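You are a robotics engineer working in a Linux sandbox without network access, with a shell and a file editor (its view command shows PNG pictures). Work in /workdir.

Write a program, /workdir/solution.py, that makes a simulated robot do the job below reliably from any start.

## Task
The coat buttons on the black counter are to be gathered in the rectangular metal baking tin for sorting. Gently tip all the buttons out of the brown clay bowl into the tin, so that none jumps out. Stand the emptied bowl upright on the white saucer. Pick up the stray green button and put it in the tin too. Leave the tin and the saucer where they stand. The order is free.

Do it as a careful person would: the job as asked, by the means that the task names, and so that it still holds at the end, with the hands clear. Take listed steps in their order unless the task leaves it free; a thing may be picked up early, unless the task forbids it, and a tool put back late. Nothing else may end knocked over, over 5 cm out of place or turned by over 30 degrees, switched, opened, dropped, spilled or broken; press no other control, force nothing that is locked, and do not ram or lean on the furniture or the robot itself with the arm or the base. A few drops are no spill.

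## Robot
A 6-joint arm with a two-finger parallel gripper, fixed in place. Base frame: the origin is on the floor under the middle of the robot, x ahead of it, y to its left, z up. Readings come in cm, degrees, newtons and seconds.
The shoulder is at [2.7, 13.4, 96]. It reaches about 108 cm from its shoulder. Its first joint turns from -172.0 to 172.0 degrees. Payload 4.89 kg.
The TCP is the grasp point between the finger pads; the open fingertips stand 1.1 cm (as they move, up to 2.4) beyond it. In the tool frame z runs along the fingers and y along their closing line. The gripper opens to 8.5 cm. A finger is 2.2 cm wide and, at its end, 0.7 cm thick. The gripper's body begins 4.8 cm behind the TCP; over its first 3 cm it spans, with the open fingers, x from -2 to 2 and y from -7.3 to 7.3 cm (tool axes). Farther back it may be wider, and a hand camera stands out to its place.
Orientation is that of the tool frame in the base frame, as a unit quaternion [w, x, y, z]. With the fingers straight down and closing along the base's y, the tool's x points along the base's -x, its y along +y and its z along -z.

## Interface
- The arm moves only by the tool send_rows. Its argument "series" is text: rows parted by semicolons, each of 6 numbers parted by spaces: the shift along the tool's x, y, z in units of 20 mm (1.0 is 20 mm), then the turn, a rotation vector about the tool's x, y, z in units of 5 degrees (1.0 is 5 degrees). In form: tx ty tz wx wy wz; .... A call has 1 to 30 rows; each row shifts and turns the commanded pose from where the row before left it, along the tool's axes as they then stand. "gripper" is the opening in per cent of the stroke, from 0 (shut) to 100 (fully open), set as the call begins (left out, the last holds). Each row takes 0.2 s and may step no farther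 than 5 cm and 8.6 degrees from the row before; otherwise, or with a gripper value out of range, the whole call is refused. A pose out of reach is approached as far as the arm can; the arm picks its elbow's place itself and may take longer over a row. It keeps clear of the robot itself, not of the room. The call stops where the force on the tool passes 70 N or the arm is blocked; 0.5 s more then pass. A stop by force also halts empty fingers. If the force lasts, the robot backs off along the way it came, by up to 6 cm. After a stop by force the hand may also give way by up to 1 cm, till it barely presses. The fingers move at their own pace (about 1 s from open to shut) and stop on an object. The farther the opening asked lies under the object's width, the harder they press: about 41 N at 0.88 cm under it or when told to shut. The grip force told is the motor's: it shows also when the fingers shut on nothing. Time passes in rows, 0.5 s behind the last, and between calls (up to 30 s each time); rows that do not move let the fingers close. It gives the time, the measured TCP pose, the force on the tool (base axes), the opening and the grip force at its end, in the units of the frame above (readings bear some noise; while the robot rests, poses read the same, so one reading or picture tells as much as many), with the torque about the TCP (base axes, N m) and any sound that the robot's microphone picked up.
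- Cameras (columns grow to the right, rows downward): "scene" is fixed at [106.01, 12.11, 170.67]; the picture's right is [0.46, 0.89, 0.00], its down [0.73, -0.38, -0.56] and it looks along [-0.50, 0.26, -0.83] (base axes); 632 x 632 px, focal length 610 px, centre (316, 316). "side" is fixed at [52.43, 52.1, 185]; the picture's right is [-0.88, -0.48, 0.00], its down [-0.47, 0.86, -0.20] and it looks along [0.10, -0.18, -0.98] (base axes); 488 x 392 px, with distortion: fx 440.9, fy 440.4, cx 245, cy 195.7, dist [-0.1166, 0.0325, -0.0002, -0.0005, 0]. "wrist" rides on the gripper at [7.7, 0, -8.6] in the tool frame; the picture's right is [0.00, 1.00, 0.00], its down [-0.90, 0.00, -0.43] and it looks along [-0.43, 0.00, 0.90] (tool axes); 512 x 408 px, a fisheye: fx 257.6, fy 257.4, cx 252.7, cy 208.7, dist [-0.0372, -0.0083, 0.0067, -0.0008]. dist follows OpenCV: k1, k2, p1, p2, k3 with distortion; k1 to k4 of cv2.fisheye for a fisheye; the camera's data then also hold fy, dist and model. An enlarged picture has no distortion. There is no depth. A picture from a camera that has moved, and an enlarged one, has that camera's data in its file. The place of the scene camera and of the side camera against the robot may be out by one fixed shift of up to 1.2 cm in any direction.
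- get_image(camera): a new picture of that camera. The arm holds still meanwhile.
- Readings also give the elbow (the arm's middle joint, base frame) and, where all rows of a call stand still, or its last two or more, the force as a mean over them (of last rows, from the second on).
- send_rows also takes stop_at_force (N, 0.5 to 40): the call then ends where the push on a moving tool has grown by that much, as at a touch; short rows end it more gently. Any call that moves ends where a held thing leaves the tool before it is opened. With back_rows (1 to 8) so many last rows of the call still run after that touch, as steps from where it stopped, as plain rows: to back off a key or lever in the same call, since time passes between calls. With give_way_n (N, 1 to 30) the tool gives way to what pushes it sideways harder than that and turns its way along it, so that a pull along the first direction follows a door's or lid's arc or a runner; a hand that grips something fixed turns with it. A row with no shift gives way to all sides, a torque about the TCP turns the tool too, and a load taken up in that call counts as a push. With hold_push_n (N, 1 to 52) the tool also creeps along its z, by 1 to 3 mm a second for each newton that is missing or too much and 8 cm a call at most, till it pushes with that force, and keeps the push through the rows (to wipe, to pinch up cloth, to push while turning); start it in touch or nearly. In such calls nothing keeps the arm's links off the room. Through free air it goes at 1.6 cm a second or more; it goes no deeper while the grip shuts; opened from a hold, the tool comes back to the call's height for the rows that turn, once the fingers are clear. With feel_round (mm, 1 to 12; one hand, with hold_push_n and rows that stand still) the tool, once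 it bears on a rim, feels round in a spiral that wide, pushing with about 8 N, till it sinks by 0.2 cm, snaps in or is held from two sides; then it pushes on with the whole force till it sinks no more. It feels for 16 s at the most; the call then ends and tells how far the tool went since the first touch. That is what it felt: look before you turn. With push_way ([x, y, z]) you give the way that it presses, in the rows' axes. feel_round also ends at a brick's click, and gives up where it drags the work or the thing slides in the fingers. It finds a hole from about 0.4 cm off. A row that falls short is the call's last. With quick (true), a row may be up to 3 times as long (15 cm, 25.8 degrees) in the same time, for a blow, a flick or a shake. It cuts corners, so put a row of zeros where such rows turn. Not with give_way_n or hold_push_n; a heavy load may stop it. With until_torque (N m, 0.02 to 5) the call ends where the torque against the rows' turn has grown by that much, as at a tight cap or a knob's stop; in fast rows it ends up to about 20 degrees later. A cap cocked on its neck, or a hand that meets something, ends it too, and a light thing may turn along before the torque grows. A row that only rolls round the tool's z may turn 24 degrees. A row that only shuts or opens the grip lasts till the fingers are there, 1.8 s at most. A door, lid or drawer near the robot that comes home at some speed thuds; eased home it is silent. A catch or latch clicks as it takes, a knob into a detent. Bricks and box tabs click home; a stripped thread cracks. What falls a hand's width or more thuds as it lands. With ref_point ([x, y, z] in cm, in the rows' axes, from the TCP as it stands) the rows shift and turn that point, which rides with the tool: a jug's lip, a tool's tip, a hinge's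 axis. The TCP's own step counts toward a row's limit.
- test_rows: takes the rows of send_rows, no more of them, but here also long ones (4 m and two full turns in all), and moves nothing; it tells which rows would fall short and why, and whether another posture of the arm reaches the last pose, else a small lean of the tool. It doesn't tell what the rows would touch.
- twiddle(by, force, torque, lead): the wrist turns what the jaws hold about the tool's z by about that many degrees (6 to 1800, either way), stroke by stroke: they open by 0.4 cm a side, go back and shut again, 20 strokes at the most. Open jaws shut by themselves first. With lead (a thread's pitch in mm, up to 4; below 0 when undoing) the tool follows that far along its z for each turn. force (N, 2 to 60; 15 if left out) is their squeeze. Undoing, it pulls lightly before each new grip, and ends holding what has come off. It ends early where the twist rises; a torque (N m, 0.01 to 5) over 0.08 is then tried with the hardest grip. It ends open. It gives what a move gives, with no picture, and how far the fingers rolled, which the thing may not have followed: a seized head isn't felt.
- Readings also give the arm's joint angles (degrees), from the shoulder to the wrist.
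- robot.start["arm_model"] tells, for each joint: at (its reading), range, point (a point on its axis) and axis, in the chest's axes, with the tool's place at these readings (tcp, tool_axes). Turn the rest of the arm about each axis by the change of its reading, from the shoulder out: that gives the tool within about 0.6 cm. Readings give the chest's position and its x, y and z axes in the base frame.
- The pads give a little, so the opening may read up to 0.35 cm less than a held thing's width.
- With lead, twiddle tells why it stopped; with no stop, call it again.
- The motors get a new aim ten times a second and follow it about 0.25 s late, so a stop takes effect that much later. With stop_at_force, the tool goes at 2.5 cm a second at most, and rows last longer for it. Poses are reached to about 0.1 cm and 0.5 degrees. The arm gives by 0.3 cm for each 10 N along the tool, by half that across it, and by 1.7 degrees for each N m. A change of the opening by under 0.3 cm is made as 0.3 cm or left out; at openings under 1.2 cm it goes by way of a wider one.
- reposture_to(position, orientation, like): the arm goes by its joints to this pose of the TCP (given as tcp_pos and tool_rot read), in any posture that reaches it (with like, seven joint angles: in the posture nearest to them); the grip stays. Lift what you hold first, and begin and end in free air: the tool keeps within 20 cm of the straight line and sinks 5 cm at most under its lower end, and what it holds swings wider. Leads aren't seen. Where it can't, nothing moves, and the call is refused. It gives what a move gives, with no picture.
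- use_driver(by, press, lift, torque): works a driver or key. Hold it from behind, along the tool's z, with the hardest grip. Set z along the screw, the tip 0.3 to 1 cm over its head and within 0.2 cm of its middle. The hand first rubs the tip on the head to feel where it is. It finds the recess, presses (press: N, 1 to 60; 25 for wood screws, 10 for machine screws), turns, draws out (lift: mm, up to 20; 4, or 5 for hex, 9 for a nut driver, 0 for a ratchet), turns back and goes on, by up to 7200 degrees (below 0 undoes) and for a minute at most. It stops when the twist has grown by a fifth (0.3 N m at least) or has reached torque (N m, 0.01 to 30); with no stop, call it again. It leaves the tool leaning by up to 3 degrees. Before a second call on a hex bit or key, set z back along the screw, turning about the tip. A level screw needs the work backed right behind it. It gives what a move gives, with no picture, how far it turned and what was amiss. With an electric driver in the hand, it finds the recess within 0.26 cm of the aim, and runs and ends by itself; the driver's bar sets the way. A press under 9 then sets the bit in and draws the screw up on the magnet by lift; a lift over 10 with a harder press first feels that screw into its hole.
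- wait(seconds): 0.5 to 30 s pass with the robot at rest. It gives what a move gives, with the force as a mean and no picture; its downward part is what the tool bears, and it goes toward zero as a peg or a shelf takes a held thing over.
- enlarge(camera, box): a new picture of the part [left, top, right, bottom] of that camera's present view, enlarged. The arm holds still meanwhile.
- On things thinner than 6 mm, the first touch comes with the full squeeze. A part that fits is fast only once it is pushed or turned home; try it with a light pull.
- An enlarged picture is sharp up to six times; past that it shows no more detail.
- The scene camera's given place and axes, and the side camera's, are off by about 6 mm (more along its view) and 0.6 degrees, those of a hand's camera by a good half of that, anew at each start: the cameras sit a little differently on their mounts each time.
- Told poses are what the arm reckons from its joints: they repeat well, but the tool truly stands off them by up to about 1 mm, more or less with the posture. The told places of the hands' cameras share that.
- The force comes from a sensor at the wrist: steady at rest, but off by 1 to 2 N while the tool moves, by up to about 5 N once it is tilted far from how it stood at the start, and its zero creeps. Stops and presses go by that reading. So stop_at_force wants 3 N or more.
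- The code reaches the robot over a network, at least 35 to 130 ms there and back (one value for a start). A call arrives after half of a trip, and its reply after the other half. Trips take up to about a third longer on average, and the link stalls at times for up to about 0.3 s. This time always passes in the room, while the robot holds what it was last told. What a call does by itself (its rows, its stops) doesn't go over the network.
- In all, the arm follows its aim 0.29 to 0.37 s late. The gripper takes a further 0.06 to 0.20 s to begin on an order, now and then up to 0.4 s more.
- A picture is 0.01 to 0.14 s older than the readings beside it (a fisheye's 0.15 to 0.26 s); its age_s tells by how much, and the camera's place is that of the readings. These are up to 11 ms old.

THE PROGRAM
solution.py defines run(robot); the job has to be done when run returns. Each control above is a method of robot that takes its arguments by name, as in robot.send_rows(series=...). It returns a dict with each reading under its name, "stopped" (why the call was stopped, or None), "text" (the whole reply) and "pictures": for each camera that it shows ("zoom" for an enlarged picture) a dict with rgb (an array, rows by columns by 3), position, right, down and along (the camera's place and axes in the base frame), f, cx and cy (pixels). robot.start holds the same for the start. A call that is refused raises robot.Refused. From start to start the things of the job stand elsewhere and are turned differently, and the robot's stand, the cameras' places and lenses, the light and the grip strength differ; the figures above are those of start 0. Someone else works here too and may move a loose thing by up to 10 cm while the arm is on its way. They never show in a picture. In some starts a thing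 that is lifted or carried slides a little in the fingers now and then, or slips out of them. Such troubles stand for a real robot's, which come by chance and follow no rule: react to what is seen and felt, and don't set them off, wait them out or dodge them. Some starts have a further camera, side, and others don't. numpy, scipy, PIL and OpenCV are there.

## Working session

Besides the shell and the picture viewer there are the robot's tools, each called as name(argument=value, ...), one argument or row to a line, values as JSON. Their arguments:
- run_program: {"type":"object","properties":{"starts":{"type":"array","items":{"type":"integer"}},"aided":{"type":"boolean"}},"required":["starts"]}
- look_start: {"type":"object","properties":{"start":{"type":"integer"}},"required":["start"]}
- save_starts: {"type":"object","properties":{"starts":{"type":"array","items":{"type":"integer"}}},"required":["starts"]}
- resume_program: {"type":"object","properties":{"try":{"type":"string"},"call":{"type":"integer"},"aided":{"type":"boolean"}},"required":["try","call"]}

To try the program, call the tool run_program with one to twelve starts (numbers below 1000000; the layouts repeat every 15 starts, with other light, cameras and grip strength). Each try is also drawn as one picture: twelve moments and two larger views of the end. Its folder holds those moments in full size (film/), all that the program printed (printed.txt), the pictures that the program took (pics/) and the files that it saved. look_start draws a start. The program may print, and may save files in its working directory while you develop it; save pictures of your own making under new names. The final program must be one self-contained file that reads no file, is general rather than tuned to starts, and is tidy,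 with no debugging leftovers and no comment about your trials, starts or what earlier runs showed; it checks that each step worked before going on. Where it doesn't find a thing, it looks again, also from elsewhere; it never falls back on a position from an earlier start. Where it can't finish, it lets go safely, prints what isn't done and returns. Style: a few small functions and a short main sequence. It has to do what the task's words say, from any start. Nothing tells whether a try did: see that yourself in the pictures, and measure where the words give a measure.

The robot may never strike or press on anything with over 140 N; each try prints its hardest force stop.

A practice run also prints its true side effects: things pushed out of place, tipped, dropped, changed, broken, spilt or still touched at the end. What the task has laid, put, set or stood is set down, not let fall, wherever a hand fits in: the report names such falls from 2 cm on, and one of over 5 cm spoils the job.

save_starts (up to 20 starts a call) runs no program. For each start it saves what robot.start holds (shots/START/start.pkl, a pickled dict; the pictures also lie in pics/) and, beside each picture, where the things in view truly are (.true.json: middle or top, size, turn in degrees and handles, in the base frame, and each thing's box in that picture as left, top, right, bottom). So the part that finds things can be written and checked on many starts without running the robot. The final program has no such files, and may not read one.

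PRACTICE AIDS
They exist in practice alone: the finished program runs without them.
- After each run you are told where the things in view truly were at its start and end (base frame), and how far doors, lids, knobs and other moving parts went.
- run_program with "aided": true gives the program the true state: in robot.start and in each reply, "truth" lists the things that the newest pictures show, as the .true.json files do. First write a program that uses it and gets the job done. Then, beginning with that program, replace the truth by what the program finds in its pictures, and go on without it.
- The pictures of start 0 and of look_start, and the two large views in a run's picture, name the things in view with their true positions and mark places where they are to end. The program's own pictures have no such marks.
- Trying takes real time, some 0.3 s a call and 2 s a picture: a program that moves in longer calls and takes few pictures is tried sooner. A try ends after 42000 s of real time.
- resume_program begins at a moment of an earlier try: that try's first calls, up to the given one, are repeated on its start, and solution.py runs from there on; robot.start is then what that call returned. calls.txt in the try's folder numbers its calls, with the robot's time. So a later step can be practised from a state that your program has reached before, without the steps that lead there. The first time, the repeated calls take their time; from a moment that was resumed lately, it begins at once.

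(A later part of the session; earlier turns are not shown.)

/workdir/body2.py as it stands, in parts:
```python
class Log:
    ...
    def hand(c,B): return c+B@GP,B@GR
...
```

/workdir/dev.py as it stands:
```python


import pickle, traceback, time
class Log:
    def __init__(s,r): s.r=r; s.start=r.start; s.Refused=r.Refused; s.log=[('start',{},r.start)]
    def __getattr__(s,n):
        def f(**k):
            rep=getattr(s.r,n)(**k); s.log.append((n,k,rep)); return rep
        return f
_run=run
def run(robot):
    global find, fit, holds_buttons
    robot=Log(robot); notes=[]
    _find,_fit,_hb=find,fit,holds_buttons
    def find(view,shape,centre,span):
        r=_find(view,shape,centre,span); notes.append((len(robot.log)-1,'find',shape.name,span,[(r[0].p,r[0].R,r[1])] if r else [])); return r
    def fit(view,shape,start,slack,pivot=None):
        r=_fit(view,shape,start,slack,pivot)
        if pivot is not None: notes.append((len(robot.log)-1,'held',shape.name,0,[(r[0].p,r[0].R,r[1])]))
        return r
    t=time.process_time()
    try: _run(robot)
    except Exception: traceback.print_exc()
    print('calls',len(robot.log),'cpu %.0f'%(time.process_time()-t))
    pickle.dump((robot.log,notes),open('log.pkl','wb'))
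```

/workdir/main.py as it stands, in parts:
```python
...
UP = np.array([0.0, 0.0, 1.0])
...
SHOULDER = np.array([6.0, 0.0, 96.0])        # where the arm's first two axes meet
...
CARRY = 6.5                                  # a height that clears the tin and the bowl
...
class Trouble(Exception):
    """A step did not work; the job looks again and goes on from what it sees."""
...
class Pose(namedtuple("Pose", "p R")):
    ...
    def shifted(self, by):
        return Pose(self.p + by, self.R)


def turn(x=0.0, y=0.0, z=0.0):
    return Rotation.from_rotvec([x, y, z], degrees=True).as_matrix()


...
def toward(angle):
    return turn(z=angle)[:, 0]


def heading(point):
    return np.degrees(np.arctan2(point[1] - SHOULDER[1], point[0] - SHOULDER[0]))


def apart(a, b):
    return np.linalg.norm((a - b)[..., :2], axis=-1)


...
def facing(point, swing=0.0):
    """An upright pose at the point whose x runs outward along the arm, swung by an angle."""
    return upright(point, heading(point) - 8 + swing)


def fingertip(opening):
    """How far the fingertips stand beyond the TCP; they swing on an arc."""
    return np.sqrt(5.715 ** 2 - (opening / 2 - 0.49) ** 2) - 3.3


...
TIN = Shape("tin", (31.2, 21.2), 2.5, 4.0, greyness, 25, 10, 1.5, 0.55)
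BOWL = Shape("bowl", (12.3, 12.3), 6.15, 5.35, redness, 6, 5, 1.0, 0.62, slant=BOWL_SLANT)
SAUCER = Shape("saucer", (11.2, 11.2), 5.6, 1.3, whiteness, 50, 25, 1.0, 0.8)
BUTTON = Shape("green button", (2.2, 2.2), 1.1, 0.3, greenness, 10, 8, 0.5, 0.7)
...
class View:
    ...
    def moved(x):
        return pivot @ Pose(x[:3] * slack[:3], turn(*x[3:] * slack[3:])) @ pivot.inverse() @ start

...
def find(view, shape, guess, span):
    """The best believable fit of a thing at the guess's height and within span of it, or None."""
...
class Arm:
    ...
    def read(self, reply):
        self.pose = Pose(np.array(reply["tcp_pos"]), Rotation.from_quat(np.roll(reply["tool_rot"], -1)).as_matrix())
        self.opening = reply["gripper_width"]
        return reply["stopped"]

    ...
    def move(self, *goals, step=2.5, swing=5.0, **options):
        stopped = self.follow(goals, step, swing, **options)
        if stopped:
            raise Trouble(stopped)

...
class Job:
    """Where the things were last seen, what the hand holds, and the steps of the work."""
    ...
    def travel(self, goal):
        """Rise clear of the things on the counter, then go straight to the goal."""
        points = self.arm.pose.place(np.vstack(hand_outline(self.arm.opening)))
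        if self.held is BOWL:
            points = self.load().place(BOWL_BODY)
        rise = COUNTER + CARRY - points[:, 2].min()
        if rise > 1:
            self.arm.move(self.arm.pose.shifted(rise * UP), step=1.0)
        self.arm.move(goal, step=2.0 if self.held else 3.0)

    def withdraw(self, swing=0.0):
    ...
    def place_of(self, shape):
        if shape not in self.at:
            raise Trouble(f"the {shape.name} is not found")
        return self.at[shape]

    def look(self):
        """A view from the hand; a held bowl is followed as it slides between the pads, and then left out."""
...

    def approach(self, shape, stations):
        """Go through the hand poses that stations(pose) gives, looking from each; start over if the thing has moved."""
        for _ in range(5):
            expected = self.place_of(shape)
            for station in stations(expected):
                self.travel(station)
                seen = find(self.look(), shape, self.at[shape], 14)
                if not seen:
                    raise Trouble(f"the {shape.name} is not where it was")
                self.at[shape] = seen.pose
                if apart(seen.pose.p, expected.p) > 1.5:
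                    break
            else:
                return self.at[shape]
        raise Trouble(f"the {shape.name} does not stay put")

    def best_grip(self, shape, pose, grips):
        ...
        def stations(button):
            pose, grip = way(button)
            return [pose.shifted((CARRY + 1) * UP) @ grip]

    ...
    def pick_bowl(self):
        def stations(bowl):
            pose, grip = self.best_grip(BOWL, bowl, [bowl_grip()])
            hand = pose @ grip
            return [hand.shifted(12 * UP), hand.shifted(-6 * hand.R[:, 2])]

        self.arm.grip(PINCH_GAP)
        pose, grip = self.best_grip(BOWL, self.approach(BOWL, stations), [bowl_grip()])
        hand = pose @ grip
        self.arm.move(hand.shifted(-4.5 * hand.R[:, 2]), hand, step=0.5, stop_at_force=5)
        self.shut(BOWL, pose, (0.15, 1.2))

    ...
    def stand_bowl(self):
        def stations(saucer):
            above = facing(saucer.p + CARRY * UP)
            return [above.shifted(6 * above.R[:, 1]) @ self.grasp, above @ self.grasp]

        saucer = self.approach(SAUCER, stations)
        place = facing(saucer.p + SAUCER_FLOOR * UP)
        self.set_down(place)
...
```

run_program(
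  starts=[58,60,62,63,73,75,56,57,59,61],
  aided=true,
)

```text
start 58: the program ran to its end; ended at 124 s after 50 calls; force stops 0; side effects: none; picture: runs/008_start58/film.png
truly, at the start (base frame, cm): clay bowl middle [82.4, 12.8, 83.2], turned 127.0 degrees; baking tin middle [50.9, 48.1, 82.5], turned -45.0 degrees; coat button middle [82.9, 11.3, 81.1], turned 127.0 degrees; coat button middle [81.1, 13.7, 81.1], turned 127.0 degrees; coat button middle [83.9, 14.0, 81.1], turned 127.0 degrees; saucer middle [83.4, 38.2, 81.2], turned 7.0 degrees; coat button middle [97.6, 28.9, 80.7], turned -97.0 degrees
truly, at the end (base frame, cm): clay bowl middle [83.3, 38.1, 83.8], turned 145.0 degrees; baking tin middle [50.9, 48.1, 82.5], turned -45.0 degrees; coat button middle [49.0, 48.1, 81.1], turned -26.0 degrees; coat button middle [51.5, 45.2, 81.1], turned -59.0 degrees; coat button middle [54.4, 47.8, 81.1], turned 18.0 degrees; saucer middle [83.4, 38.2, 81.2], turned 9.0 degrees; coat button middle [55.2, 43.9, 81.1], turned -72.0 degrees; blender dial middle [88.5, 46.3, 87.2], turned to 0.0 degrees (shut 0.0, open 100.0); blender lid middle [94.4, 54.0, 120.3], turned -36.0 degrees; blender jug middle [92.0, 56.0, 107.9], turned 141.0 degrees
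truly, parts that move: coffee maker lid turns from 0 (shut) to 93 (open) degrees: -0 at the start, -0 to -0 on the way, -0 at the end; blender dial turns from 0 (shut) to 100 (open) degrees: 0 at the start, 0 to 0 on the way, 0 at the end; blender rotor turns from 0 (shut) to 360 (open) degrees: 0 at the start, 0 to 0 on the way, 0 at the end; sandwich press plate turns from 0 (shut) to 100 (open) degrees: -0 at the start, -0 to -0 on the way, -0 at the end; coffee maker switch turns from -12 (shut) to 12 (open) degrees: -12 at the start, -12 to -12 on the way, -12 at the end; corner cupboard door bolt slides from 0 (shut) to 30 (open) mm: 0 at the start, 0 to 0 on the way, 0 at the end; corner cupboard latch turns from 0 (shut) to 90 (open) degrees: -0 at the start, -0 to -0 on the way, -0 at the end; rice cooker key slides from 0 (shut) to 12 (open) mm: -0 at the start, -0 to -0 on the way, -0 at the end
calls 51 cpu 7

start 60: the program ran to its end; ended at 122 s after 49 calls; force stops 0; side effects: none; picture: runs/008_start60/film.png
truly, at the start (base frame, cm): clay bowl middle [80.8, 23.1, 83.2], turned -169.0 degrees; baking tin middle [54.4, 51.6, 82.5], turned -45.0 degrees; coat button middle [82.4, 22.9, 81.1], turned -168.0 degrees; coat button middle [79.5, 22.3, 81.1], turned -168.0 degrees; coat button middle [80.4, 25.0, 81.1], turned -168.0 degrees; saucer middle [85.4, 44.5, 81.2], turned -132.0 degrees; coat button middle [96.1, 37.4, 80.7], turned -74.0 degrees; white side plate middle [-12.1, 61.6, 90.6], turned -46.0 degrees
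truly, at the end (base frame, cm): clay bowl middle [85.4, 44.6, 83.7], turned -147.0 degrees; baking tin middle [54.4, 51.6, 82.5], turned -45.0 degrees; coat button middle [51.6, 53.0, 81.1], turned -33.0 degrees; coat button middle [57.3, 49.8, 81.1], turned -165.0 degrees; coat button middle [57.3, 53.3, 81.1], turned -14.0 degrees; saucer middle [85.4, 44.5, 81.2], turned -132.0 degrees; coat button middle [58.6, 47.3, 81.1], turned -55.0 degrees
truly, parts that move: blender dial turns from 0 (shut) to 100 (open) degrees: 0 at the start, 0 to 0 on the way, 0 at the end; blender rotor turns from 0 (shut) to 360 (open) degrees: 0 at the start, 0 to 0 on the way, 0 at the end; coffee maker switch turns from -12 (shut) to 12 (open) degrees: -12 at the start, -12 to -12 on the way, -12 at the end; corner cupboard door bolt slides from 0 (shut) to 30 (open) mm: 0 at the start, 0 to 0 on the way, 0 at the end; corner cupboard latch turns from 0 (shut) to 90 (open) degrees: -0 at the start, -0 to -0 on the way, -0 at the end; rice cooker key slides from 0 (shut) to 12 (open) mm: -0 at the start, -0 to -0 on the way, -0 at the end; coffee maker lid turns from 0 (shut) to 93 (open) degrees: -0 at the start, -0 to -0 on the way, -0 at the end
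calls 50 cpu 7

start 62: the program ran to its end; ended at 137 s after 57 calls; force stops 0; side effects: none; picture: runs/008_start62/film.png
truly, at the start (base frame, cm): clay bowl middle [77.0, 13.4, 83.2], turned -148.0 degrees; baking tin middle [34.6, 65.9, 82.5], turned 51.0 degrees; coat button middle [78.5, 13.7, 81.1], turned -148.0 degrees; coat button middle [76.0, 12.1, 81.1], turned -148.0 degrees; coat button middle [76.0, 15.0, 81.1], turned -148.0 degrees; saucer middle [53.9, 44.5, 81.2], turned -120.0 degrees; coat button middle [64.1, 33.1, 80.7], turned 150.0 degrees
truly, at the end (base frame, cm): clay bowl middle [53.8, 44.5, 83.8], turned -118.0 degrees; baking tin middle [34.6, 65.9, 82.5], turned 51.0 degrees; coat button middle [36.1, 65.3, 81.1], turned -42.0 degrees; coat button middle [41.8, 66.6, 81.1], turned 134.0 degrees; coat button middle [44.4, 67.3, 81.1], turned -163.0 degrees; saucer middle [53.8, 44.5, 81.2], turned -119.0 degrees; coat button middle [30.8, 61.1, 81.1], turned -172.0 degrees; coffee maker lid middle [73.3, 70.4, 111.3], turned to -0.0 degrees (shut 0.0, open 93.0); coffee carafe middle [70.8, 65.2, 90.4], turned -99.0 degrees; blender jug middle [85.0, 56.0, 107.9], turned 141.0 degrees; coffee maker switch middle [66.2, 61.1, 82.1], turned to -12.0 degrees (shut -12.0, open 12.0); blender lid middle [87.4, 54.0, 120.3], turned -36.0 degrees; lid middle [56.4, 84.3, 115.5], turned -39.0 degrees; blender dial middle [81.4, 46.2, 87.2], turned to 0.0 degrees (shut 0.0, open 100.0); blender rotor middle [87.3, 54.1, 98.7], turned to 0.0 degrees (shut 0.0, open 360.0)
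truly, parts that move: coffee maker lid turns from 0 (shut) to 93 (open) degrees: -0 at the start, -0 to -0 on the way, -0 at the end; blender dial turns from 0 (shut) to 100 (open) degrees: 0 at the start, 0 to 0 on the way, 0 at the end; blender rotor turns from 0 (shut) to 360 (open) degrees: 0 at the start, 0 to 0 on the way, 0 at the end; coffee maker switch turns from -12 (shut) to 12 (open) degrees: -12 at the start, -12 to -12 on the way, -12 at the end; corner cupboard door bolt slides from 0 (shut) to 30 (open) mm: 0 at the start, 0 to 0 on the way, 0 at the end; corner cupboard latch turns from 0 (shut) to 90 (open) degrees: -0 at the start, -0 to -0 on the way, -0 at the end; rice cooker key slides from 0 (shut) to 12 (open) mm: -0 at the start, -0 to -0 on the way, -0 at the end; rice cooker lid turns from 0 (shut) to 84 (open) degrees: -0 at the start, -0 to -0 on the way, -0 at the end
calls 58 cpu 8

start 63: the program ran to its end; ended at 125 s after 49 calls; force stops 0; side effects: none; picture: runs/008_start63/film.png
truly, at the start (base frame, cm): clay bowl middle [76.4, 16.9, 83.2], turned -157.0 degrees; baking tin middle [41.8, 51.8, 82.5], turned 139.0 degrees; coat button middle [78.0, 17.0, 81.1], turned -157.0 degrees; coat button middle [75.2, 15.9, 81.1], turned -157.0 degrees; coat button middle [75.7, 18.7, 81.1], turned -157.0 degrees; saucer middle [65.5, 32.5, 81.2], turned 136.0 degrees; coat button middle [93.0, 26.6, 80.7], turned -89.0 degrees
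truly, at the end (base frame, cm): clay bowl middle [65.5, 32.5, 83.8], turned -141.0 degrees; baking tin middle [41.8, 51.8, 82.5], turned 139.0 degrees; coat button middle [40.0, 52.0, 81.1], turned -10.0 degrees; coat button middle [42.3, 50.5, 81.1], turned 65.0 degrees; coat button middle [45.9, 51.7, 82.0], turned -115.0 degrees; saucer middle [65.5, 32.5, 81.2], turned 136.0 degrees; coat button middle [46.3, 48.1, 81.1], turned -56.0 degrees; blender jug middle [88.5, 52.5, 107.9], turned 141.0 degrees; blender lid middle [90.9, 50.5, 120.3], turned -36.0 degrees; blender dial middle [84.9, 42.7, 87.2], turned to 0.0 degrees (shut 0.0, open 100.0); blender rotor middle [90.8, 50.6, 98.7], turned to 0.0 degrees (shut 0.0, open 360.0); coffee maker lid middle [76.8, 66.9, 111.3], turned to -0.0 degrees (shut 0.0, open 93.0); coffee maker switch middle [69.7, 57.5, 82.1], turned to -12.0 degrees (shut -12.0, open 12.0)
truly, parts that move: blender dial turns from 0 (shut) to 100 (open) degrees: 0 at the start, 0 to 0 on the way, 0 at the end; blender rotor turns from 0 (shut) to 360 (open) degrees: 0 at the start, 0 to 0 on the way, 0 at the end; coffee maker lid turns from 0 (shut) to 93 (open) degrees: -0 at the start, -0 to -0 on the way, -0 at the end; coffee maker switch turns from -12 (shut) to 12 (open) degrees: -12 at the start, -12 to -12 on the way, -12 at the end; sandwich press plate turns from 0 (shut) to 100 (open) degrees: -0 at the start, -0 to -0 on the way, -0 at the end; corner cupboard latch turns from 0 (shut) to 90 (open) degrees: -0 at the start, -0 to -0 on the way, -0 at the end; corner cupboard door bolt slides from 0 (shut) to 30 (open) mm: 0 at the start, 0 to 0 on the way, 0 at the end; rice cooker key slides from 0 (shut) to 12 (open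) mm: -0 at the start, -0 to -0 on the way, -0 at the end
calls 50 cpu 7

start 73: the program ran to its end; ended at 123 s after 50 calls; force stops 0; side effects: none; picture: runs/008_start73/film.png
truly, at the start (base frame, cm): clay bowl middle [82.4, 12.8, 83.2], turned 127.0 degrees; baking tin middle [50.9, 48.1, 82.5], turned -45.0 degrees; coat button middle [82.9, 11.3, 81.1], turned 127.0 degrees; coat button middle [81.1, 13.7, 81.1], turned 127.0 degrees; coat button middle [83.9, 14.0, 81.1], turned 127.0 degrees; saucer middle [83.4, 38.2, 81.2], turned 7.0 degrees; coat button middle [97.6, 28.8, 80.7], turned -97.0 degrees
truly, at the end (base frame, cm): clay bowl middle [83.4, 38.0, 83.8], turned 144.0 degrees; baking tin middle [50.9, 48.1, 82.5], turned -45.0 degrees; coat button middle [49.7, 46.2, 81.1], turned -3.0 degrees; coat button middle [61.4, 42.0, 81.1], turned -96.0 degrees; coat button middle [52.4, 38.1, 81.1], turned -138.0 degrees; saucer middle [83.4, 38.1, 81.2], turned 7.0 degrees; coat button middle [55.4, 43.7, 81.1], turned -72.0 degrees; blender dial middle [88.5, 46.2, 87.2], turned to 0.0 degrees (shut 0.0, open 100.0); blender lid middle [94.5, 54.0, 120.3], turned -36.0 degrees; blender jug middle [92.1, 56.0, 107.9], turned 141.0 degrees
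truly, parts that move: coffee maker lid turns from 0 (shut) to 93 (open) degrees: -0 at the start, -0 to -0 on the way, -0 at the end; blender dial turns from 0 (shut) to 100 (open) degrees: 0 at the start, 0 to 0 on the way, 0 at the end; blender rotor turns from 0 (shut) to 360 (open) degrees: 0 at the start, 0 to 0 on the way, 0 at the end; sandwich press plate turns from 0 (shut) to 100 (open) degrees: -0 at the start, -0 to -0 on the way, -0 at the end; corner cupboard door bolt slides from 0 (shut) to 30 (open) mm: 0 at the start, 0 to 0 on the way, 0 at the end; coffee maker switch turns from -12 (shut) to 12 (open) degrees: -12 at the start, -12 to -12 on the way, -12 at the end; corner cupboard latch turns from 0 (shut) to 90 (open) degrees: -0 at the start, -0 to -0 on the way, -0 at the end; rice cooker key slides from 0 (shut) to 12 (open) mm: -0 at the start, -0 to -0 on the way, -0 at the end
calls 51 cpu 7

start 75: the program ran to its end; ended at 121 s after 49 calls; force stops 0; side effects: none; picture: runs/008_start75/film.png
truly, at the start (base frame, cm): clay bowl middle [80.8, 23.1, 83.2], turned -169.0 degrees; baking tin middle [54.4, 51.6, 82.5], turned -45.0 degrees; coat button middle [82.4, 22.9, 81.1], turned -168.0 degrees; coat button middle [79.5, 22.3, 81.1], turned -168.0 degrees; coat button middle [80.4, 25.0, 81.1], turned -168.0 degrees; saucer middle [85.4, 44.5, 81.2], turned -132.0 degrees; coat button middle [96.1, 37.4, 80.7], turned -74.0 degrees
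truly, at the end (base frame, cm): clay bowl middle [85.2, 44.4, 83.8], turned -158.0 degrees; baking tin middle [54.4, 51.6, 82.5], turned -45.0 degrees; coat button middle [52.7, 50.4, 81.1], turned 109.0 degrees; coat button middle [56.8, 48.3, 81.1], turned 70.0 degrees; coat button middle [54.6, 52.0, 81.1], turned -21.0 degrees; saucer middle [85.4, 44.5, 81.2], turned -131.0 degrees; coat button middle [60.5, 46.4, 81.1], turned -50.0 degrees
truly, parts that move: blender dial turns from 0 (shut) to 100 (open) degrees: 0 at the start, 0 to 0 on the way, 0 at the end; blender rotor turns from 0 (shut) to 360 (open) degrees: 0 at the start, 0 to 0 on the way, 0 at the end; coffee maker switch turns from -12 (shut) to 12 (open) degrees: -12 at the start, -12 to -12 on the way, -12 at the end; corner cupboard door bolt slides from 0 (shut) to 30 (open) mm: 0 at the start, 0 to 0 on the way, 0 at the end; corner cupboard latch turns from 0 (shut) to 90 (open) degrees: -0 at the start, -0 to -0 on the way, -0 at the end; rice cooker key slides from 0 (shut) to 12 (open) mm: -0 at the start, -0 to -0 on the way, -0 at the end; coffee maker lid turns from 0 (shut) to 93 (open) degrees: -0 at the start, -0 to -0 on the way, -0 at the end
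calls 50 cpu 7

start 56: the program ran to its end; ended at 120 s after 48 calls; force stops 0; side effects: none; picture: runs/008_start56/film.png
truly, at the start (base frame, cm): clay bowl middle [63.3, 43.4, 83.2], turned 45.0 degrees; baking tin middle [44.6, 57.9, 82.5], turned 144.0 degrees; coat button middle [61.9, 42.7, 81.1], turned 45.0 degrees; coat button middle [64.1, 44.9, 81.1], turned 45.0 degrees; coat button middle [64.7, 42.1, 81.1], turned 45.0 degrees; saucer middle [80.6, 40.9, 81.2], turned -131.0 degrees; coat button middle [76.1, 25.2, 80.7], turned 101.0 degrees
truly, at the end (base frame, cm): clay bowl middle [80.5, 40.9, 83.8], turned 38.0 degrees; baking tin middle [44.6, 57.9, 82.5], turned 144.0 degrees; coat button middle [45.4, 61.7, 81.1], turned -166.0 degrees; coat button middle [43.8, 58.3, 81.1], turned 123.0 degrees; coat button middle [39.7, 52.7, 81.1], turned -126.0 degrees; saucer middle [80.5, 40.9, 81.2], turned -131.0 degrees; coat button middle [49.5, 54.5, 81.1], turned 115.0 degrees; blender dial middle [81.4, 53.3, 87.2], turned to 0.0 degrees (shut 0.0, open 100.0); blender jug middle [85.0, 63.1, 107.9], turned 141.0 degrees; blender lid middle [87.4, 61.1, 120.3], turned -36.0 degrees; blender rotor middle [87.3, 61.2, 98.7], turned to 0.0 degrees (shut 0.0, open 360.0)
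truly, parts that move: blender dial turns from 0 (shut) to 100 (open) degrees: 0 at the start, 0 to 0 on the way, 0 at the end; coffee maker lid turns from 0 (shut) to 93 (open) degrees: -0 at the start, -0 to -0 on the way, -0 at the end; coffee maker switch turns from -12 (shut) to 12 (open) degrees: -12 at the start, -12 to -12 on the way, -12 at the end; blender rotor turns from 0 (shut) to 360 (open) degrees: 0 at the start, 0 to 0 on the way, 0 at the end; corner cupboard latch turns from 0 (shut) to 90 (open) degrees: -0 at the start, -0 to -0 on the way, -0 at the end; corner cupboard door bolt slides from 0 (shut) to 30 (open) mm: 0 at the start, 0 to 0 on the way, 0 at the end; rice cooker key slides from 0 (shut) to 12 (open) mm: -0 at the start, -0 to -0 on the way, -0 at the end
calls 49 cpu 7

start 57: the program ran to its end; ended at 121 s after 49 calls; force stops 0; side effects: none; picture: runs/008_start57/film.png
truly, at the start (base frame, cm): clay bowl middle [62.1, 32.5, 83.2], turned 46.0 degrees; baking tin middle [47.4, 51.6, 82.5], turned -45.0 degrees; coat button middle [60.7, 31.8, 81.1], turned 46.0 degrees; coat button middle [62.8, 34.0, 81.1], turned 46.0 degrees; coat button middle [63.5, 31.2, 81.1], turned 46.0 degrees; saucer middle [77.7, 43.8, 81.2], turned 149.0 degrees; coat button middle [77.0, 32.0, 80.7], turned -8.0 degrees
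truly, at the end (base frame, cm): clay bowl middle [77.6, 43.6, 83.8], turned 42.0 degrees; baking tin middle [47.4, 51.6, 82.5], turned -45.0 degrees; coat button middle [47.0, 52.2, 81.3], turned 140.0 degrees; coat button middle [48.7, 53.0, 81.1], turned -175.0 degrees; coat button middle [47.3, 49.3, 81.1], turned 116.0 degrees; saucer middle [77.7, 43.7, 81.2], turned 149.0 degrees; coat button middle [51.6, 47.4, 81.1], turned -1.0 degrees; blender dial middle [84.9, 49.8, 87.2], turned to 0.0 degrees (shut 0.0, open 100.0); blender lid middle [90.9, 57.5, 120.3], turned -36.0 degrees; blender jug middle [88.5, 59.5, 107.9], turned 141.0 degrees
truly, parts that move: blender dial turns from 0 (shut) to 100 (open) degrees: 0 at the start, 0 to 0 on the way, 0 at the end; coffee maker lid turns from 0 (shut) to 93 (open) degrees: -0 at the start, -0 to -0 on the way, -0 at the end; coffee maker switch turns from -12 (shut) to 12 (open) degrees: -12 at the start, -12 to -12 on the way, -12 at the end; blender rotor turns from 0 (shut) to 360 (open) degrees: 0 at the start, 0 to 0 on the way, 0 at the end; corner cupboard latch turns from 0 (shut) to 90 (open) degrees: -0 at the start, -0 to -0 on the way, -0 at the end; corner cupboard door bolt slides from 0 (shut) to 30 (open) mm: 0 at the start, 0 to 0 on the way, 0 at the end; rice cooker key slides from 0 (shut) to 12 (open) mm: -0 at the start, -0 to -0 on the way, -0 at the end
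calls 50 cpu 7

start 59: the program ran to its end; ended at 123 s after 49 calls; force stops 0; side effects: none; picture: runs/008_start59/film.png
truly, at the start (base frame, cm): clay bowl middle [65.4, 45.3, 83.2], turned -168.0 degrees; baking tin middle [44.3, 63.2, 82.5], turned -50.0 degrees; coat button middle [67.0, 45.1, 81.1], turned -168.0 degrees; coat button middle [64.0, 44.5, 81.1], turned -168.0 degrees; coat button middle [65.0, 47.2, 81.1], turned -168.0 degrees; saucer middle [80.2, 37.5, 81.2], turned -134.0 degrees; coat button middle [76.9, 24.4, 80.7], turned -63.0 degrees
truly, at the end (base frame, cm): clay bowl middle [80.1, 37.4, 83.8], turned -179.0 degrees; baking tin middle [44.3, 63.2, 82.5], turned -50.0 degrees; coat button middle [43.8, 53.4, 81.1], turned -81.0 degrees; coat button middle [47.6, 52.9, 81.1], turned 88.0 degrees; coat button middle [44.0, 65.1, 81.1], turned -29.0 degrees; saucer middle [80.1, 37.5, 81.2], turned -134.0 degrees; coat button middle [48.3, 58.6, 81.1], turned -31.0 degrees; blender dial middle [81.4, 53.3, 87.2], turned to 0.0 degrees (shut 0.0, open 100.0); blender jug middle [85.0, 63.1, 107.9], turned 141.0 degrees; blender lid middle [87.4, 61.1, 120.3], turned -36.0 degrees; blender rotor middle [87.3, 61.2, 98.7], turned to 0.0 degrees (shut 0.0, open 360.0)
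truly, parts that move: blender dial turns from 0 (shut) to 100 (open) degrees: 0 at the start, 0 to 0 on the way, 0 at the end; coffee maker lid turns from 0 (shut) to 93 (open) degrees: -0 at the start, -0 to -0 on the way, -0 at the end; coffee maker switch turns from -12 (shut) to 12 (open) degrees: -12 at the start, -12 to -12 on the way, -12 at the end; blender rotor turns from 0 (shut) to 360 (open) degrees: 0 at the start, 0 to 0 on the way, 0 at the end; sandwich press plate turns from 0 (shut) to 100 (open) degrees: -0 at the start, -0 to -0 on the way, -0 at the end; corner cupboard latch turns from 0 (shut) to 90 (open) degrees: -0 at the start, -0 to -0 on the way, -0 at the end; corner cupboard door bolt slides from 0 (shut) to 30 (open) mm: 0 at the start, 0 to 0 on the way, 0 at the end; rice cooker key slides from 0 (shut) to 12 (open) mm: -0 at the start, -0 to -0 on the way, -0 at the end
calls 50 cpu 7

start 61: the program ran to its end; ended at 121 s after 49 calls; force stops 0; side effects: none; picture: runs/008_start61/film.png
truly, at the start (base frame, cm): clay bowl middle [70.4, 37.6, 83.2], turned 104.0 degrees; baking tin middle [42.8, 59.2, 82.5], turned -59.0 degrees; coat button middle [70.3, 36.0, 81.1], turned 104.0 degrees; coat button middle [69.6, 38.9, 81.1], turned 104.0 degrees; coat button middle [72.3, 38.1, 81.1], turned 104.0 degrees; saucer middle [89.0, 32.9, 81.2], turned 152.0 degrees; coat button middle [77.3, 23.0, 80.7], turned 93.0 degrees
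truly, at the end (base frame, cm): clay bowl middle [89.1, 32.9, 83.7], turned 102.0 degrees; baking tin middle [42.8, 59.2, 82.5], turned -59.0 degrees; coat button middle [43.4, 56.3, 81.1], turned 162.0 degrees; coat button middle [45.6, 60.9, 81.1], turned 31.0 degrees; coat button middle [42.9, 59.4, 81.1], turned 19.0 degrees; saucer middle [89.1, 32.9, 81.2], turned 152.0 degrees; coat button middle [46.0, 54.0, 81.1], turned 129.0 degrees; blender dial middle [84.9, 49.8, 87.2], turned to 0.0 degrees (shut 0.0, open 100.0); blender lid middle [90.9, 57.5, 120.3], turned -36.0 degrees; blender jug middle [88.5, 59.5, 107.9], turned 141.0 degrees
truly, parts that move: blender dial turns from 0 (shut) to 100 (open) degrees: 0 at the start, 0 to 0 on the way, 0 at the end; coffee maker lid turns from 0 (shut) to 93 (open) degrees: -0 at the start, -0 to -0 on the way, -0 at the end; coffee maker switch turns from -12 (shut) to 12 (open) degrees: -12 at the start, -12 to -12 on the way, -12 at the end; blender rotor turns from 0 (shut) to 360 (open) degrees: 0 at the start, 0 to 0 on the way, 0 at the end; corner cupboard latch turns from 0 (shut) to 90 (open) degrees: -0 at the start, -0 to -0 on the way, -0 at the end; corner cupboard door bolt slides from 0 (shut) to 30 (open) mm: 0 at the start, 0 to 0 on the way, 0 at the end; rice cooker key slides from 0 (shut) to 12 (open) mm: -0 at the start, -0 to -0 on the way, -0 at the end; rice cooker lid turns from 0 (shut) to 84 (open) degrees: -0 at the start, -0 to -0 on the way, -0 at the end
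calls 50 cpu 7
```

```bash
cd /workdir && python ana2.py 008 | cut -c1-400
```

```text
008_start56: | F3 j5 22 el 78 
008_start57: [42 boH e0.5 s0.96] | F4 j5 29 el 72 40 slide [-0.1  0.   0.6]
008_start58: | F3 j5 27 el 26 
008_start59: | F4 j5 21 el 68 37 slide [-0.  -0.   0.6]; 39 slide [ 0.  -0.   0.7]
008_start60: | F4 j5 23 el 25 
008_start61: | F5 j5 20 el 75 42 slide [-0.1  0.1  0.6]
008_start62: | F4 j5 21 el 72 
008_start63: | F4 j5 26 el 30 40 slide [0.1 0.  0.6]
008_start73: | F4 j5 28 el 24 41 slide [-0.  -0.   0.5]
008_start75: | F3 j5 27 el 24 
```

```bash
cd /workdir && python - <<'E'
s=open('main.py').read()
def rep(a,b):
    global s
    assert s.count(a)==1,(s.count(a),a); s=s.replace(a,b)
rep('''def fingertip(opening):''','''def drawn_back(pose):
    """The pose taken toward the robot, away from the tall things at the back of the counter."""
    return pose.shifted(-np.clip(apart(pose.p, SHOULDER) - 72, 0, 10) * toward(heading(pose.p)))


def fingertip(opening):''')
rep('''then go straight to the goal."""''','''then go to the goal along the counter's front."""''')
rep('''        self.arm.move(goal, step=2.0 if self.held else 3.0)
''','''        detour = [drawn_back(self.arm.pose), drawn_back(goal)] if apart(self.arm.pose.p, goal.p) > 15 else []
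        self.arm.move(*detour, goal, step=2.0 if self.held else 3.0)
''')
rep('''    def approach(self, shape, stations):
        """Go through the hand poses that stations(pose) gives, looking from each; start over if the thing has moved."""
        for _ in range(5):
            expected = self.place_of(shape)
            for station in stations(expected):
                self.travel(station)
                seen = find(self.look(), shape, self.at[shape], 14)
                if not seen:
                    raise Trouble(f"the {shape.name} is not where it was")
                self.at[shape] = seen.pose
                if apart(seen.pose.p, expected.p) > 1.5:
                    break
            else:
                return self.at[shape]
        raise Trouble(f"the {shape.name} does not stay put")
''','''    def sight(self, shape, station):
        """Find a thing near its last place from the station, or else from higher up."""
        for height in (0, 12):
            self.travel(station.shifted(height * UP))
            seen = find(self.look(), shape, self.at[shape], 14)
            if seen:
                self.at[shape] = seen.pose
                return seen.pose
        raise Trouble(f"the {shape.name} is not where it was")

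    def approach(self, shape, stations):
        """Look from each hand pose that stations(place) gives; start over if the thing has been moved."""
        for _ in range(5):
            expected = self.place_of(shape)
            if all(apart(self.sight(shape, station).p, expected.p) < 1.5 for station in stations(expected)):
                self.arm.move(stations(self.at[shape])[-1])
                return self.at[shape]
        raise Trouble(f"the {shape.name} does not stay put")
''')
rep('''        def stations(saucer):
            above = facing(saucer.p + CARRY * UP)
            return [above.shifted(6 * above.R[:, 1]) @ self.grasp, above @ self.grasp]

        saucer = self.approach(SAUCER, stations)
''','''        saucer = self.approach(SAUCER, lambda saucer: [facing(saucer.p + CARRY * UP) @ self.grasp])
''')
rep('''        self.arm.move(hand.shifted(-4.5 * hand.R[:, 2]), hand, step=0.5, stop_at_force=5)
''','''        self.arm.move(hand, step=0.5, stop_at_force=5)
''')
rep('''        hand = pose @ grip
        self.arm.move(hand, step''','''        self.arm.move(pose @ grip, step''')
open('main.py','w').write(s)
E
cat > stress.py <<'E'


import os
_seed=[0]
_survey=Job.survey
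_rng=None
def survey(self,*shapes):
    _survey(self,*shapes)
    global _rng
    if _rng is None: _rng=np.random.default_rng(int(abs(self.arm.robot.start['tcp_pos'][0]*1000)))
    self.n=getattr(self,'n',0)+1
    if self.n<=2:
        for sh in ((BUTTON,TIN) if self.n==1 else (BOWL,TIN,SAUCER)):
            p=self.at[sh]; a=heading(p.p)+_rng.uniform(100,260) if apart(p.p,SHOULDER)>74 else heading(p.p)+_rng.uniform(50,310)
            self.at[sh]=Pose(p.p+_rng.uniform(6,10)*toward(a),turn(z=_rng.uniform(-15,15))@p.R)
Job.survey=survey
E
cat main.py stress.py dev.py > solution.py && python -c "import solution"
```

```text
(no output)
```

run_program(
  starts=[45,64,65,66,67,68],
  aided=true,
)

```text
start 45: the program ran to its end; ended at 147 s after 64 calls; force stops 0; side effects: none; picture: runs/009_start45/film.png
truly, at the start (base frame, cm): clay bowl middle [80.8, 23.2, 83.2], turned -168.0 degrees; baking tin middle [54.4, 51.6, 82.5], turned -45.0 degrees; coat button middle [82.4, 23.0, 81.1], turned -168.0 degrees; coat button middle [79.4, 22.4, 81.1], turned -168.0 degrees; coat button middle [80.4, 25.0, 81.1], turned -168.0 degrees; saucer middle [85.4, 44.6, 81.2], turned -132.0 degrees; coat button middle [96.1, 37.4, 80.7], turned -74.0 degrees
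truly, at the end (base frame, cm): clay bowl middle [85.3, 44.5, 83.8], turned -164.0 degrees; baking tin middle [54.4, 51.6, 82.5], turned -45.0 degrees; coat button middle [54.4, 53.9, 81.1], turned -64.0 degrees; coat button middle [58.8, 37.6, 82.0], turned -98.0 degrees; coat button middle [57.3, 54.1, 81.1], turned -156.0 degrees; saucer middle [85.4, 44.6, 81.2], turned -132.0 degrees; coat button middle [58.8, 47.5, 81.1], turned -55.0 degrees
truly, parts that move: blender dial turns from 0 (shut) to 100 (open) degrees: 0 at the start, 0 to 0 on the way, 0 at the end; blender rotor turns from 0 (shut) to 360 (open) degrees: 0 at the start, 0 to 0 on the way, 0 at the end; coffee maker switch turns from -12 (shut) to 12 (open) degrees: -12 at the start, -12 to -12 on the way, -12 at the end; corner cupboard latch turns from 0 (shut) to 90 (open) degrees: -0 at the start, -0 to -0 on the way, -0 at the end; corner cupboard door bolt slides from 0 (shut) to 30 (open) mm: 0 at the start, 0 to 0 on the way, 0 at the end; coffee maker lid turns from 0 (shut) to 93 (open) degrees: -0 at the start, -0 to -0 on the way, -0 at the end; rice cooker key slides from 0 (shut) to 12 (open) mm: -0 at the start, -0 to -0 on the way, -0 at the end
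calls 65 cpu 9

start 64: the program ran to its end; ended at 156 s after 67 calls; force stops 0; side effects: none; picture: runs/009_start64/film.png
truly, at the start (base frame, cm): clay bowl middle [70.9, 26.5, 83.2], turned -16.0 degrees; baking tin middle [39.6, 65.5, 82.5], turned 150.0 degrees; coat button middle [69.6, 27.4, 81.1], turned -16.0 degrees; coat button middle [72.5, 26.6, 81.1], turned -16.0 degrees; coat button middle [70.4, 24.7, 81.1], turned -16.0 degrees; saucer middle [72.8, 50.5, 81.2], turned 133.0 degrees; coat button middle [84.6, 28.0, 80.7], turned -51.0 degrees
truly, at the end (base frame, cm): clay bowl middle [72.7, 50.4, 83.8], turned 4.0 degrees; baking tin middle [39.6, 65.5, 82.5], turned 150.0 degrees; coat button middle [40.6, 67.0, 81.1], turned -156.0 degrees; coat button middle [54.6, 66.4, 81.9], turned -76.0 degrees; coat button middle [40.6, 57.0, 81.1], turned 82.0 degrees; saucer middle [72.7, 50.5, 81.2], turned 135.0 degrees; coat button middle [44.8, 62.5, 81.1], turned -7.0 degrees; blender dial middle [81.4, 53.3, 87.2], turned to 0.0 degrees (shut 0.0, open 100.0); blender jug middle [85.0, 63.1, 107.9], turned 141.0 degrees; blender lid middle [87.4, 61.1, 120.3], turned -36.0 degrees; blender rotor middle [87.3, 61.2, 98.7], turned to 0.0 degrees (shut 0.0, open 360.0)
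truly, parts that move: blender dial turns from 0 (shut) to 100 (open) degrees: 0 at the start, 0 to 0 on the way, 0 at the end; coffee maker lid turns from 0 (shut) to 93 (open) degrees: -0 at the start, -0 to -0 on the way, -0 at the end; coffee maker switch turns from -12 (shut) to 12 (open) degrees: -12 at the start, -12 to -12 on the way, -12 at the end; blender rotor turns from 0 (shut) to 360 (open) degrees: 0 at the start, 0 to 0 on the way, 0 at the end; sandwich press plate turns from 0 (shut) to 100 (open) degrees: -0 at the start, -0 to -0 on the way, -0 at the end; corner cupboard door bolt slides from 0 (shut) to 30 (open) mm: 0 at the start, 0 to 0 on the way, 0 at the end; corner cupboard latch turns from 0 (shut) to 90 (open) degrees: -0 at the start, -0 to -0 on the way, -0 at the end; rice cooker key slides from 0 (shut) to 12 (open) mm: -0 at the start, -0 to -0 on the way, -0 at the end
calls 68 cpu 9

start 65: the program ran to its end; ended at 155 s after 70 calls; force stops 0; side effects: none; picture: runs/009_start65/film.png
truly, at the start (base frame, cm): clay bowl middle [65.5, 33.0, 83.2], turned 51.0 degrees; baking tin middle [43.8, 55.2, 82.5], turned -45.0 degrees; coat button middle [64.1, 32.1, 81.1], turned 51.0 degrees; coat button middle [66.0, 34.4, 81.1], turned 51.0 degrees; coat button middle [67.0, 31.7, 81.1], turned 51.0 degrees; saucer middle [72.1, 48.7, 81.2], turned 157.0 degrees; coat button middle [78.2, 23.1, 80.7], turned -149.0 degrees; white side plate middle [-22.7, 65.1, 90.6], turned -46.0 degrees
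truly, at the end (base frame, cm): clay bowl middle [71.9, 48.6, 83.8], turned 52.0 degrees; baking tin middle [43.8, 55.2, 82.5], turned -45.0 degrees; coat button middle [42.4, 52.4, 81.4], turned 62.0 degrees; coat button middle [43.8, 57.3, 81.1], turned 69.0 degrees; coat button middle [41.6, 53.5, 81.1], turned -151.0 degrees; saucer middle [72.0, 48.7, 81.2], turned 157.0 degrees; coat button middle [48.1, 51.0, 81.1], turned -117.0 degrees; blender dial middle [81.4, 53.3, 87.2], turned to 0.0 degrees (shut 0.0, open 100.0); blender lid middle [87.4, 61.1, 120.3], turned -36.0 degrees; blender jug middle [85.0, 63.1, 107.9], turned 141.0 degrees; blender rotor middle [87.3, 61.2, 98.7], turned to 0.0 degrees (shut 0.0, open 360.0)
truly, parts that move: blender dial turns from 0 (shut) to 100 (open) degrees: 0 at the start, 0 to 0 on the way, 0 at the end; coffee maker lid turns from 0 (shut) to 93 (open) degrees: -0 at the start, -0 to -0 on the way, -0 at the end; coffee maker switch turns from -12 (shut) to 12 (open) degrees: -12 at the start, -12 to -12 on the way, -12 at the end; sandwich press plate turns from 0 (shut) to 100 (open) degrees: -0 at the start, -0 to -0 on the way, -0 at the end; blender rotor turns from 0 (shut) to 360 (open) degrees: 0 at the start, 0 to 0 on the way, 0 at the end; corner cupboard latch turns from 0 (shut) to 90 (open) degrees: -0 at the start, -0 to -0 on the way, -0 at the end; corner cupboard door bolt slides from 0 (shut) to 30 (open) mm: 0 at the start, 0 to 0 on the way, 0 at the end; rice cooker key slides from 0 (shut) to 12 (open) mm: -0 at the start, -0 to -0 on the way, -0 at the end
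calls 71 cpu 10

start 66: the program ran to its end; ended at 154 s after 67 calls; force stops 0; side effects: none; picture: runs/009_start66/film.png
truly, at the start (base frame, cm): clay bowl middle [74.6, 21.9, 83.2], turned -130.0 degrees; baking tin middle [42.5, 60.9, 82.5], turned 150.0 degrees; coat button middle [75.9, 22.7, 81.1], turned -130.0 degrees; coat button middle [74.0, 20.4, 81.1], turned -130.0 degrees; coat button middle [73.1, 23.1, 81.1], turned -130.0 degrees; saucer middle [74.4, 47.6, 81.2], turned 41.0 degrees; coat button middle [84.1, 10.9, 80.7], turned 88.0 degrees
truly, at the end (base frame, cm): clay bowl middle [74.4, 47.4, 83.8], turned -114.0 degrees; baking tin middle [42.5, 60.9, 82.5], turned 150.0 degrees; coat button middle [42.8, 63.3, 81.1], turned 7.0 degrees; coat button middle [38.2, 55.3, 81.1], turned 37.0 degrees; coat button middle [41.6, 52.9, 81.1], turned 47.0 degrees; saucer middle [74.4, 47.6, 81.2], turned 41.0 degrees; coat button middle [47.7, 57.9, 81.1], turned 135.0 degrees; blender dial middle [81.4, 53.3, 87.2], turned to 0.0 degrees (shut 0.0, open 100.0); blender lid middle [87.4, 61.1, 120.3], turned -36.0 degrees; blender jug middle [85.0, 63.1, 107.9], turned 141.0 degrees; blender rotor middle [87.3, 61.2, 98.7], turned to 0.0 degrees (shut 0.0, open 360.0)
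truly, parts that move: blender dial turns from 0 (shut) to 100 (open) degrees: 0 at the start, 0 to 0 on the way, 0 at the end; coffee maker lid turns from 0 (shut) to 93 (open) degrees: -0 at the start, -0 to -0 on the way, -0 at the end; coffee maker switch turns from -12 (shut) to 12 (open) degrees: -12 at the start, -12 to -12 on the way, -12 at the end; sandwich press plate turns from 0 (shut) to 100 (open) degrees: -0 at the start, -0 to -0 on the way, -0 at the end; sandwich press switch turns from -7 (shut) to 7 (open) degrees: -7 at the start, -7 to -7 on the way, -7 at the end; corner cupboard door bolt slides from 0 (shut) to 30 (open) mm: 0 at the start, 0 to 0 on the way, 0 at the end; corner cupboard latch turns from 0 (shut) to 90 (open) degrees: -0 at the start, -0 to -0 on the way, -0 at the end; blender rotor turns from 0 (shut) to 360 (open) degrees: 0 at the start, 0 to 0 on the way, 0 at the end
calls 68 cpu 9

start 67: the program ran to its end; ended at 141 s after 63 calls; force stops 0; side effects: none; picture: runs/009_start67/film.png
truly, at the start (base frame, cm): clay bowl middle [61.5, 46.2, 83.2], turned 104.0 degrees; baking tin middle [40.0, 65.8, 82.5], turned 128.0 degrees; coat button middle [61.4, 44.7, 81.1], turned 104.0 degrees; coat button middle [60.7, 47.6, 81.1], turned 104.0 degrees; coat button middle [63.4, 46.7, 81.1], turned 104.0 degrees; saucer middle [81.5, 41.6, 81.2], turned -51.0 degrees; coat button middle [74.6, 48.9, 80.7], turned 103.0 degrees
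truly, at the end (base frame, cm): clay bowl middle [81.4, 41.6, 83.8], turned 94.0 degrees; baking tin middle [40.0, 65.8, 82.5], turned 128.0 degrees; coat button middle [44.1, 70.2, 81.1], turned -104.0 degrees; coat button middle [52.1, 62.4, 81.1], turned -87.0 degrees; coat button middle [38.6, 65.6, 81.1], turned -60.0 degrees; saucer middle [81.4, 41.6, 81.2], turned -50.0 degrees; coat button middle [43.7, 61.1, 81.1], turned 126.0 degrees; blender jug middle [85.0, 63.1, 107.9], turned 141.0 degrees; blender lid middle [87.4, 61.1, 120.3], turned -36.0 degrees; blender dial middle [81.4, 53.3, 87.2], turned to 0.0 degrees (shut 0.0, open 100.0); blender rotor middle [87.3, 61.2, 98.7], turned to 0.0 degrees (shut 0.0, open 360.0); coffee maker lid middle [73.3, 77.5, 111.3], turned to -0.0 degrees (shut 0.0, open 93.0)
truly, parts that move: blender dial turns from 0 (shut) to 100 (open) degrees: 0 at the start, 0 to 0 on the way, 0 at the end; coffee maker lid turns from 0 (shut) to 93 (open) degrees: -0 at the start, -0 to -0 on the way, -0 at the end; coffee maker switch turns from -12 (shut) to 12 (open) degrees: -12 at the start, -12 to -12 on the way, -12 at the end; blender rotor turns from 0 (shut) to 360 (open) degrees: 0 at the start, 0 to 0 on the way, 0 at the end; corner cupboard door bolt slides from 0 (shut) to 30 (open) mm: 0 at the start, 0 to 0 on the way, 0 at the end; corner cupboard latch turns from 0 (shut) to 90 (open) degrees: -0 at the start, -0 to -0 on the way, -0 at the end; rice cooker key slides from 0 (shut) to 12 (open) mm: -0 at the start, -0 to -0 on the way, -0 at the end; rice cooker lid turns from 0 (shut) to 84 (open) degrees: -0 at the start, -0 to -0 on the way, -0 at the end
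calls 64 cpu 9

start 68: the program ran to its end; ended at 151 s after 68 calls; force stops 0; side effects: none; picture: runs/009_start68/film.png
truly, at the start (base frame, cm): clay bowl middle [64.7, 25.8, 83.2], turned -4.0 degrees; baking tin middle [41.9, 53.7, 82.5], turned 143.0 degrees; coat button middle [63.2, 26.4, 81.1], turned -4.0 degrees; coat button middle [66.2, 26.2, 81.1], turned -4.0 degrees; coat button middle [64.6, 23.9, 81.1], turned -4.0 degrees; saucer middle [75.6, 39.0, 81.2], turned 61.0 degrees; coat button middle [79.1, 11.2, 80.7], turned -90.0 degrees
truly, at the end (base frame, cm): clay bowl middle [75.6, 39.0, 83.7], turned 4.0 degrees; baking tin middle [41.9, 53.7, 82.5], turned 143.0 degrees; coat button middle [44.9, 50.3, 81.1], turned 44.0 degrees; coat button middle [41.0, 53.8, 81.1], turned 135.0 degrees; coat button middle [43.9, 52.4, 81.1], turned 34.0 degrees; saucer middle [75.6, 38.9, 81.2], turned 62.0 degrees; coat button middle [47.1, 50.0, 81.1], turned -48.0 degrees; blender lid middle [87.4, 54.0, 120.3], turned -36.0 degrees; blender jug middle [85.0, 56.0, 107.9], turned 141.0 degrees; blender dial middle [81.4, 46.2, 87.2], turned to 0.0 degrees (shut 0.0, open 100.0); blender rotor middle [87.3, 54.1, 98.7], turned to 0.0 degrees (shut 0.0, open 360.0); coffee maker lid middle [73.3, 70.4, 111.3], turned to -0.0 degrees (shut 0.0, open 93.0)
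truly, parts that move: blender dial turns from 0 (shut) to 100 (open) degrees: 0 at the start, 0 to 0 on the way, 0 at the end; blender rotor turns from 0 (shut) to 360 (open) degrees: 0 at the start, 0 to 0 on the way, 0 at the end; coffee maker lid turns from 0 (shut) to 93 (open) degrees: -0 at the start, -0 to -0 on the way, -0 at the end; coffee maker switch turns from -12 (shut) to 12 (open) degrees: -12 at the start, -12 to -12 on the way, -12 at the end; corner cupboard latch turns from 0 (shut) to 90 (open) degrees: -0 at the start, -0 to -0 on the way, -0 at the end; sandwich press plate turns from 0 (shut) to 100 (open) degrees: -0 at the start, -0 to -0 on the way, -0 at the end; sandwich press switch turns from -7 (shut) to 7 (open) degrees: -7 at the start, -7 to -7 on the way, -7 at the end; corner cupboard door bolt slides from 0 (shut) to 30 (open) mm: 0 at the start, 0 to 0 on the way, 0 at the end
calls 69 cpu 9
```

```bash
cd /workdir && python ana2.py 009 | cut -c1-400
```

```text
009_start45: [16 ti e0.5 s0.91] [32 bo NONE] [44 ti e2.7 s0.78] [46 ti e2.4 s0.63] | F4 j5 26 el 22 
009_start64: [33 bo e0.6 s0.94] [55 sa NONE] | F4 j5 18 el 58 
009_start65: [4 ti e54.7 s0.72] [44 ti e1.8 s0.71] [46 ti e1.8 s0.83] [58 sa NONE] | F6 j5 27 el 74 
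009_start66: [32 bo NONE] [34 bo e0.6 s0.88] [55 sa NONE] | F4 j5 22 el 70 
009_start67: | F6 j5 19 el 54 
009_start68: [16 ti e1.9 s0.92] [44 ti e2.2 s0.79] [56 sa NONE] | F4 j5 25 el 81 
```

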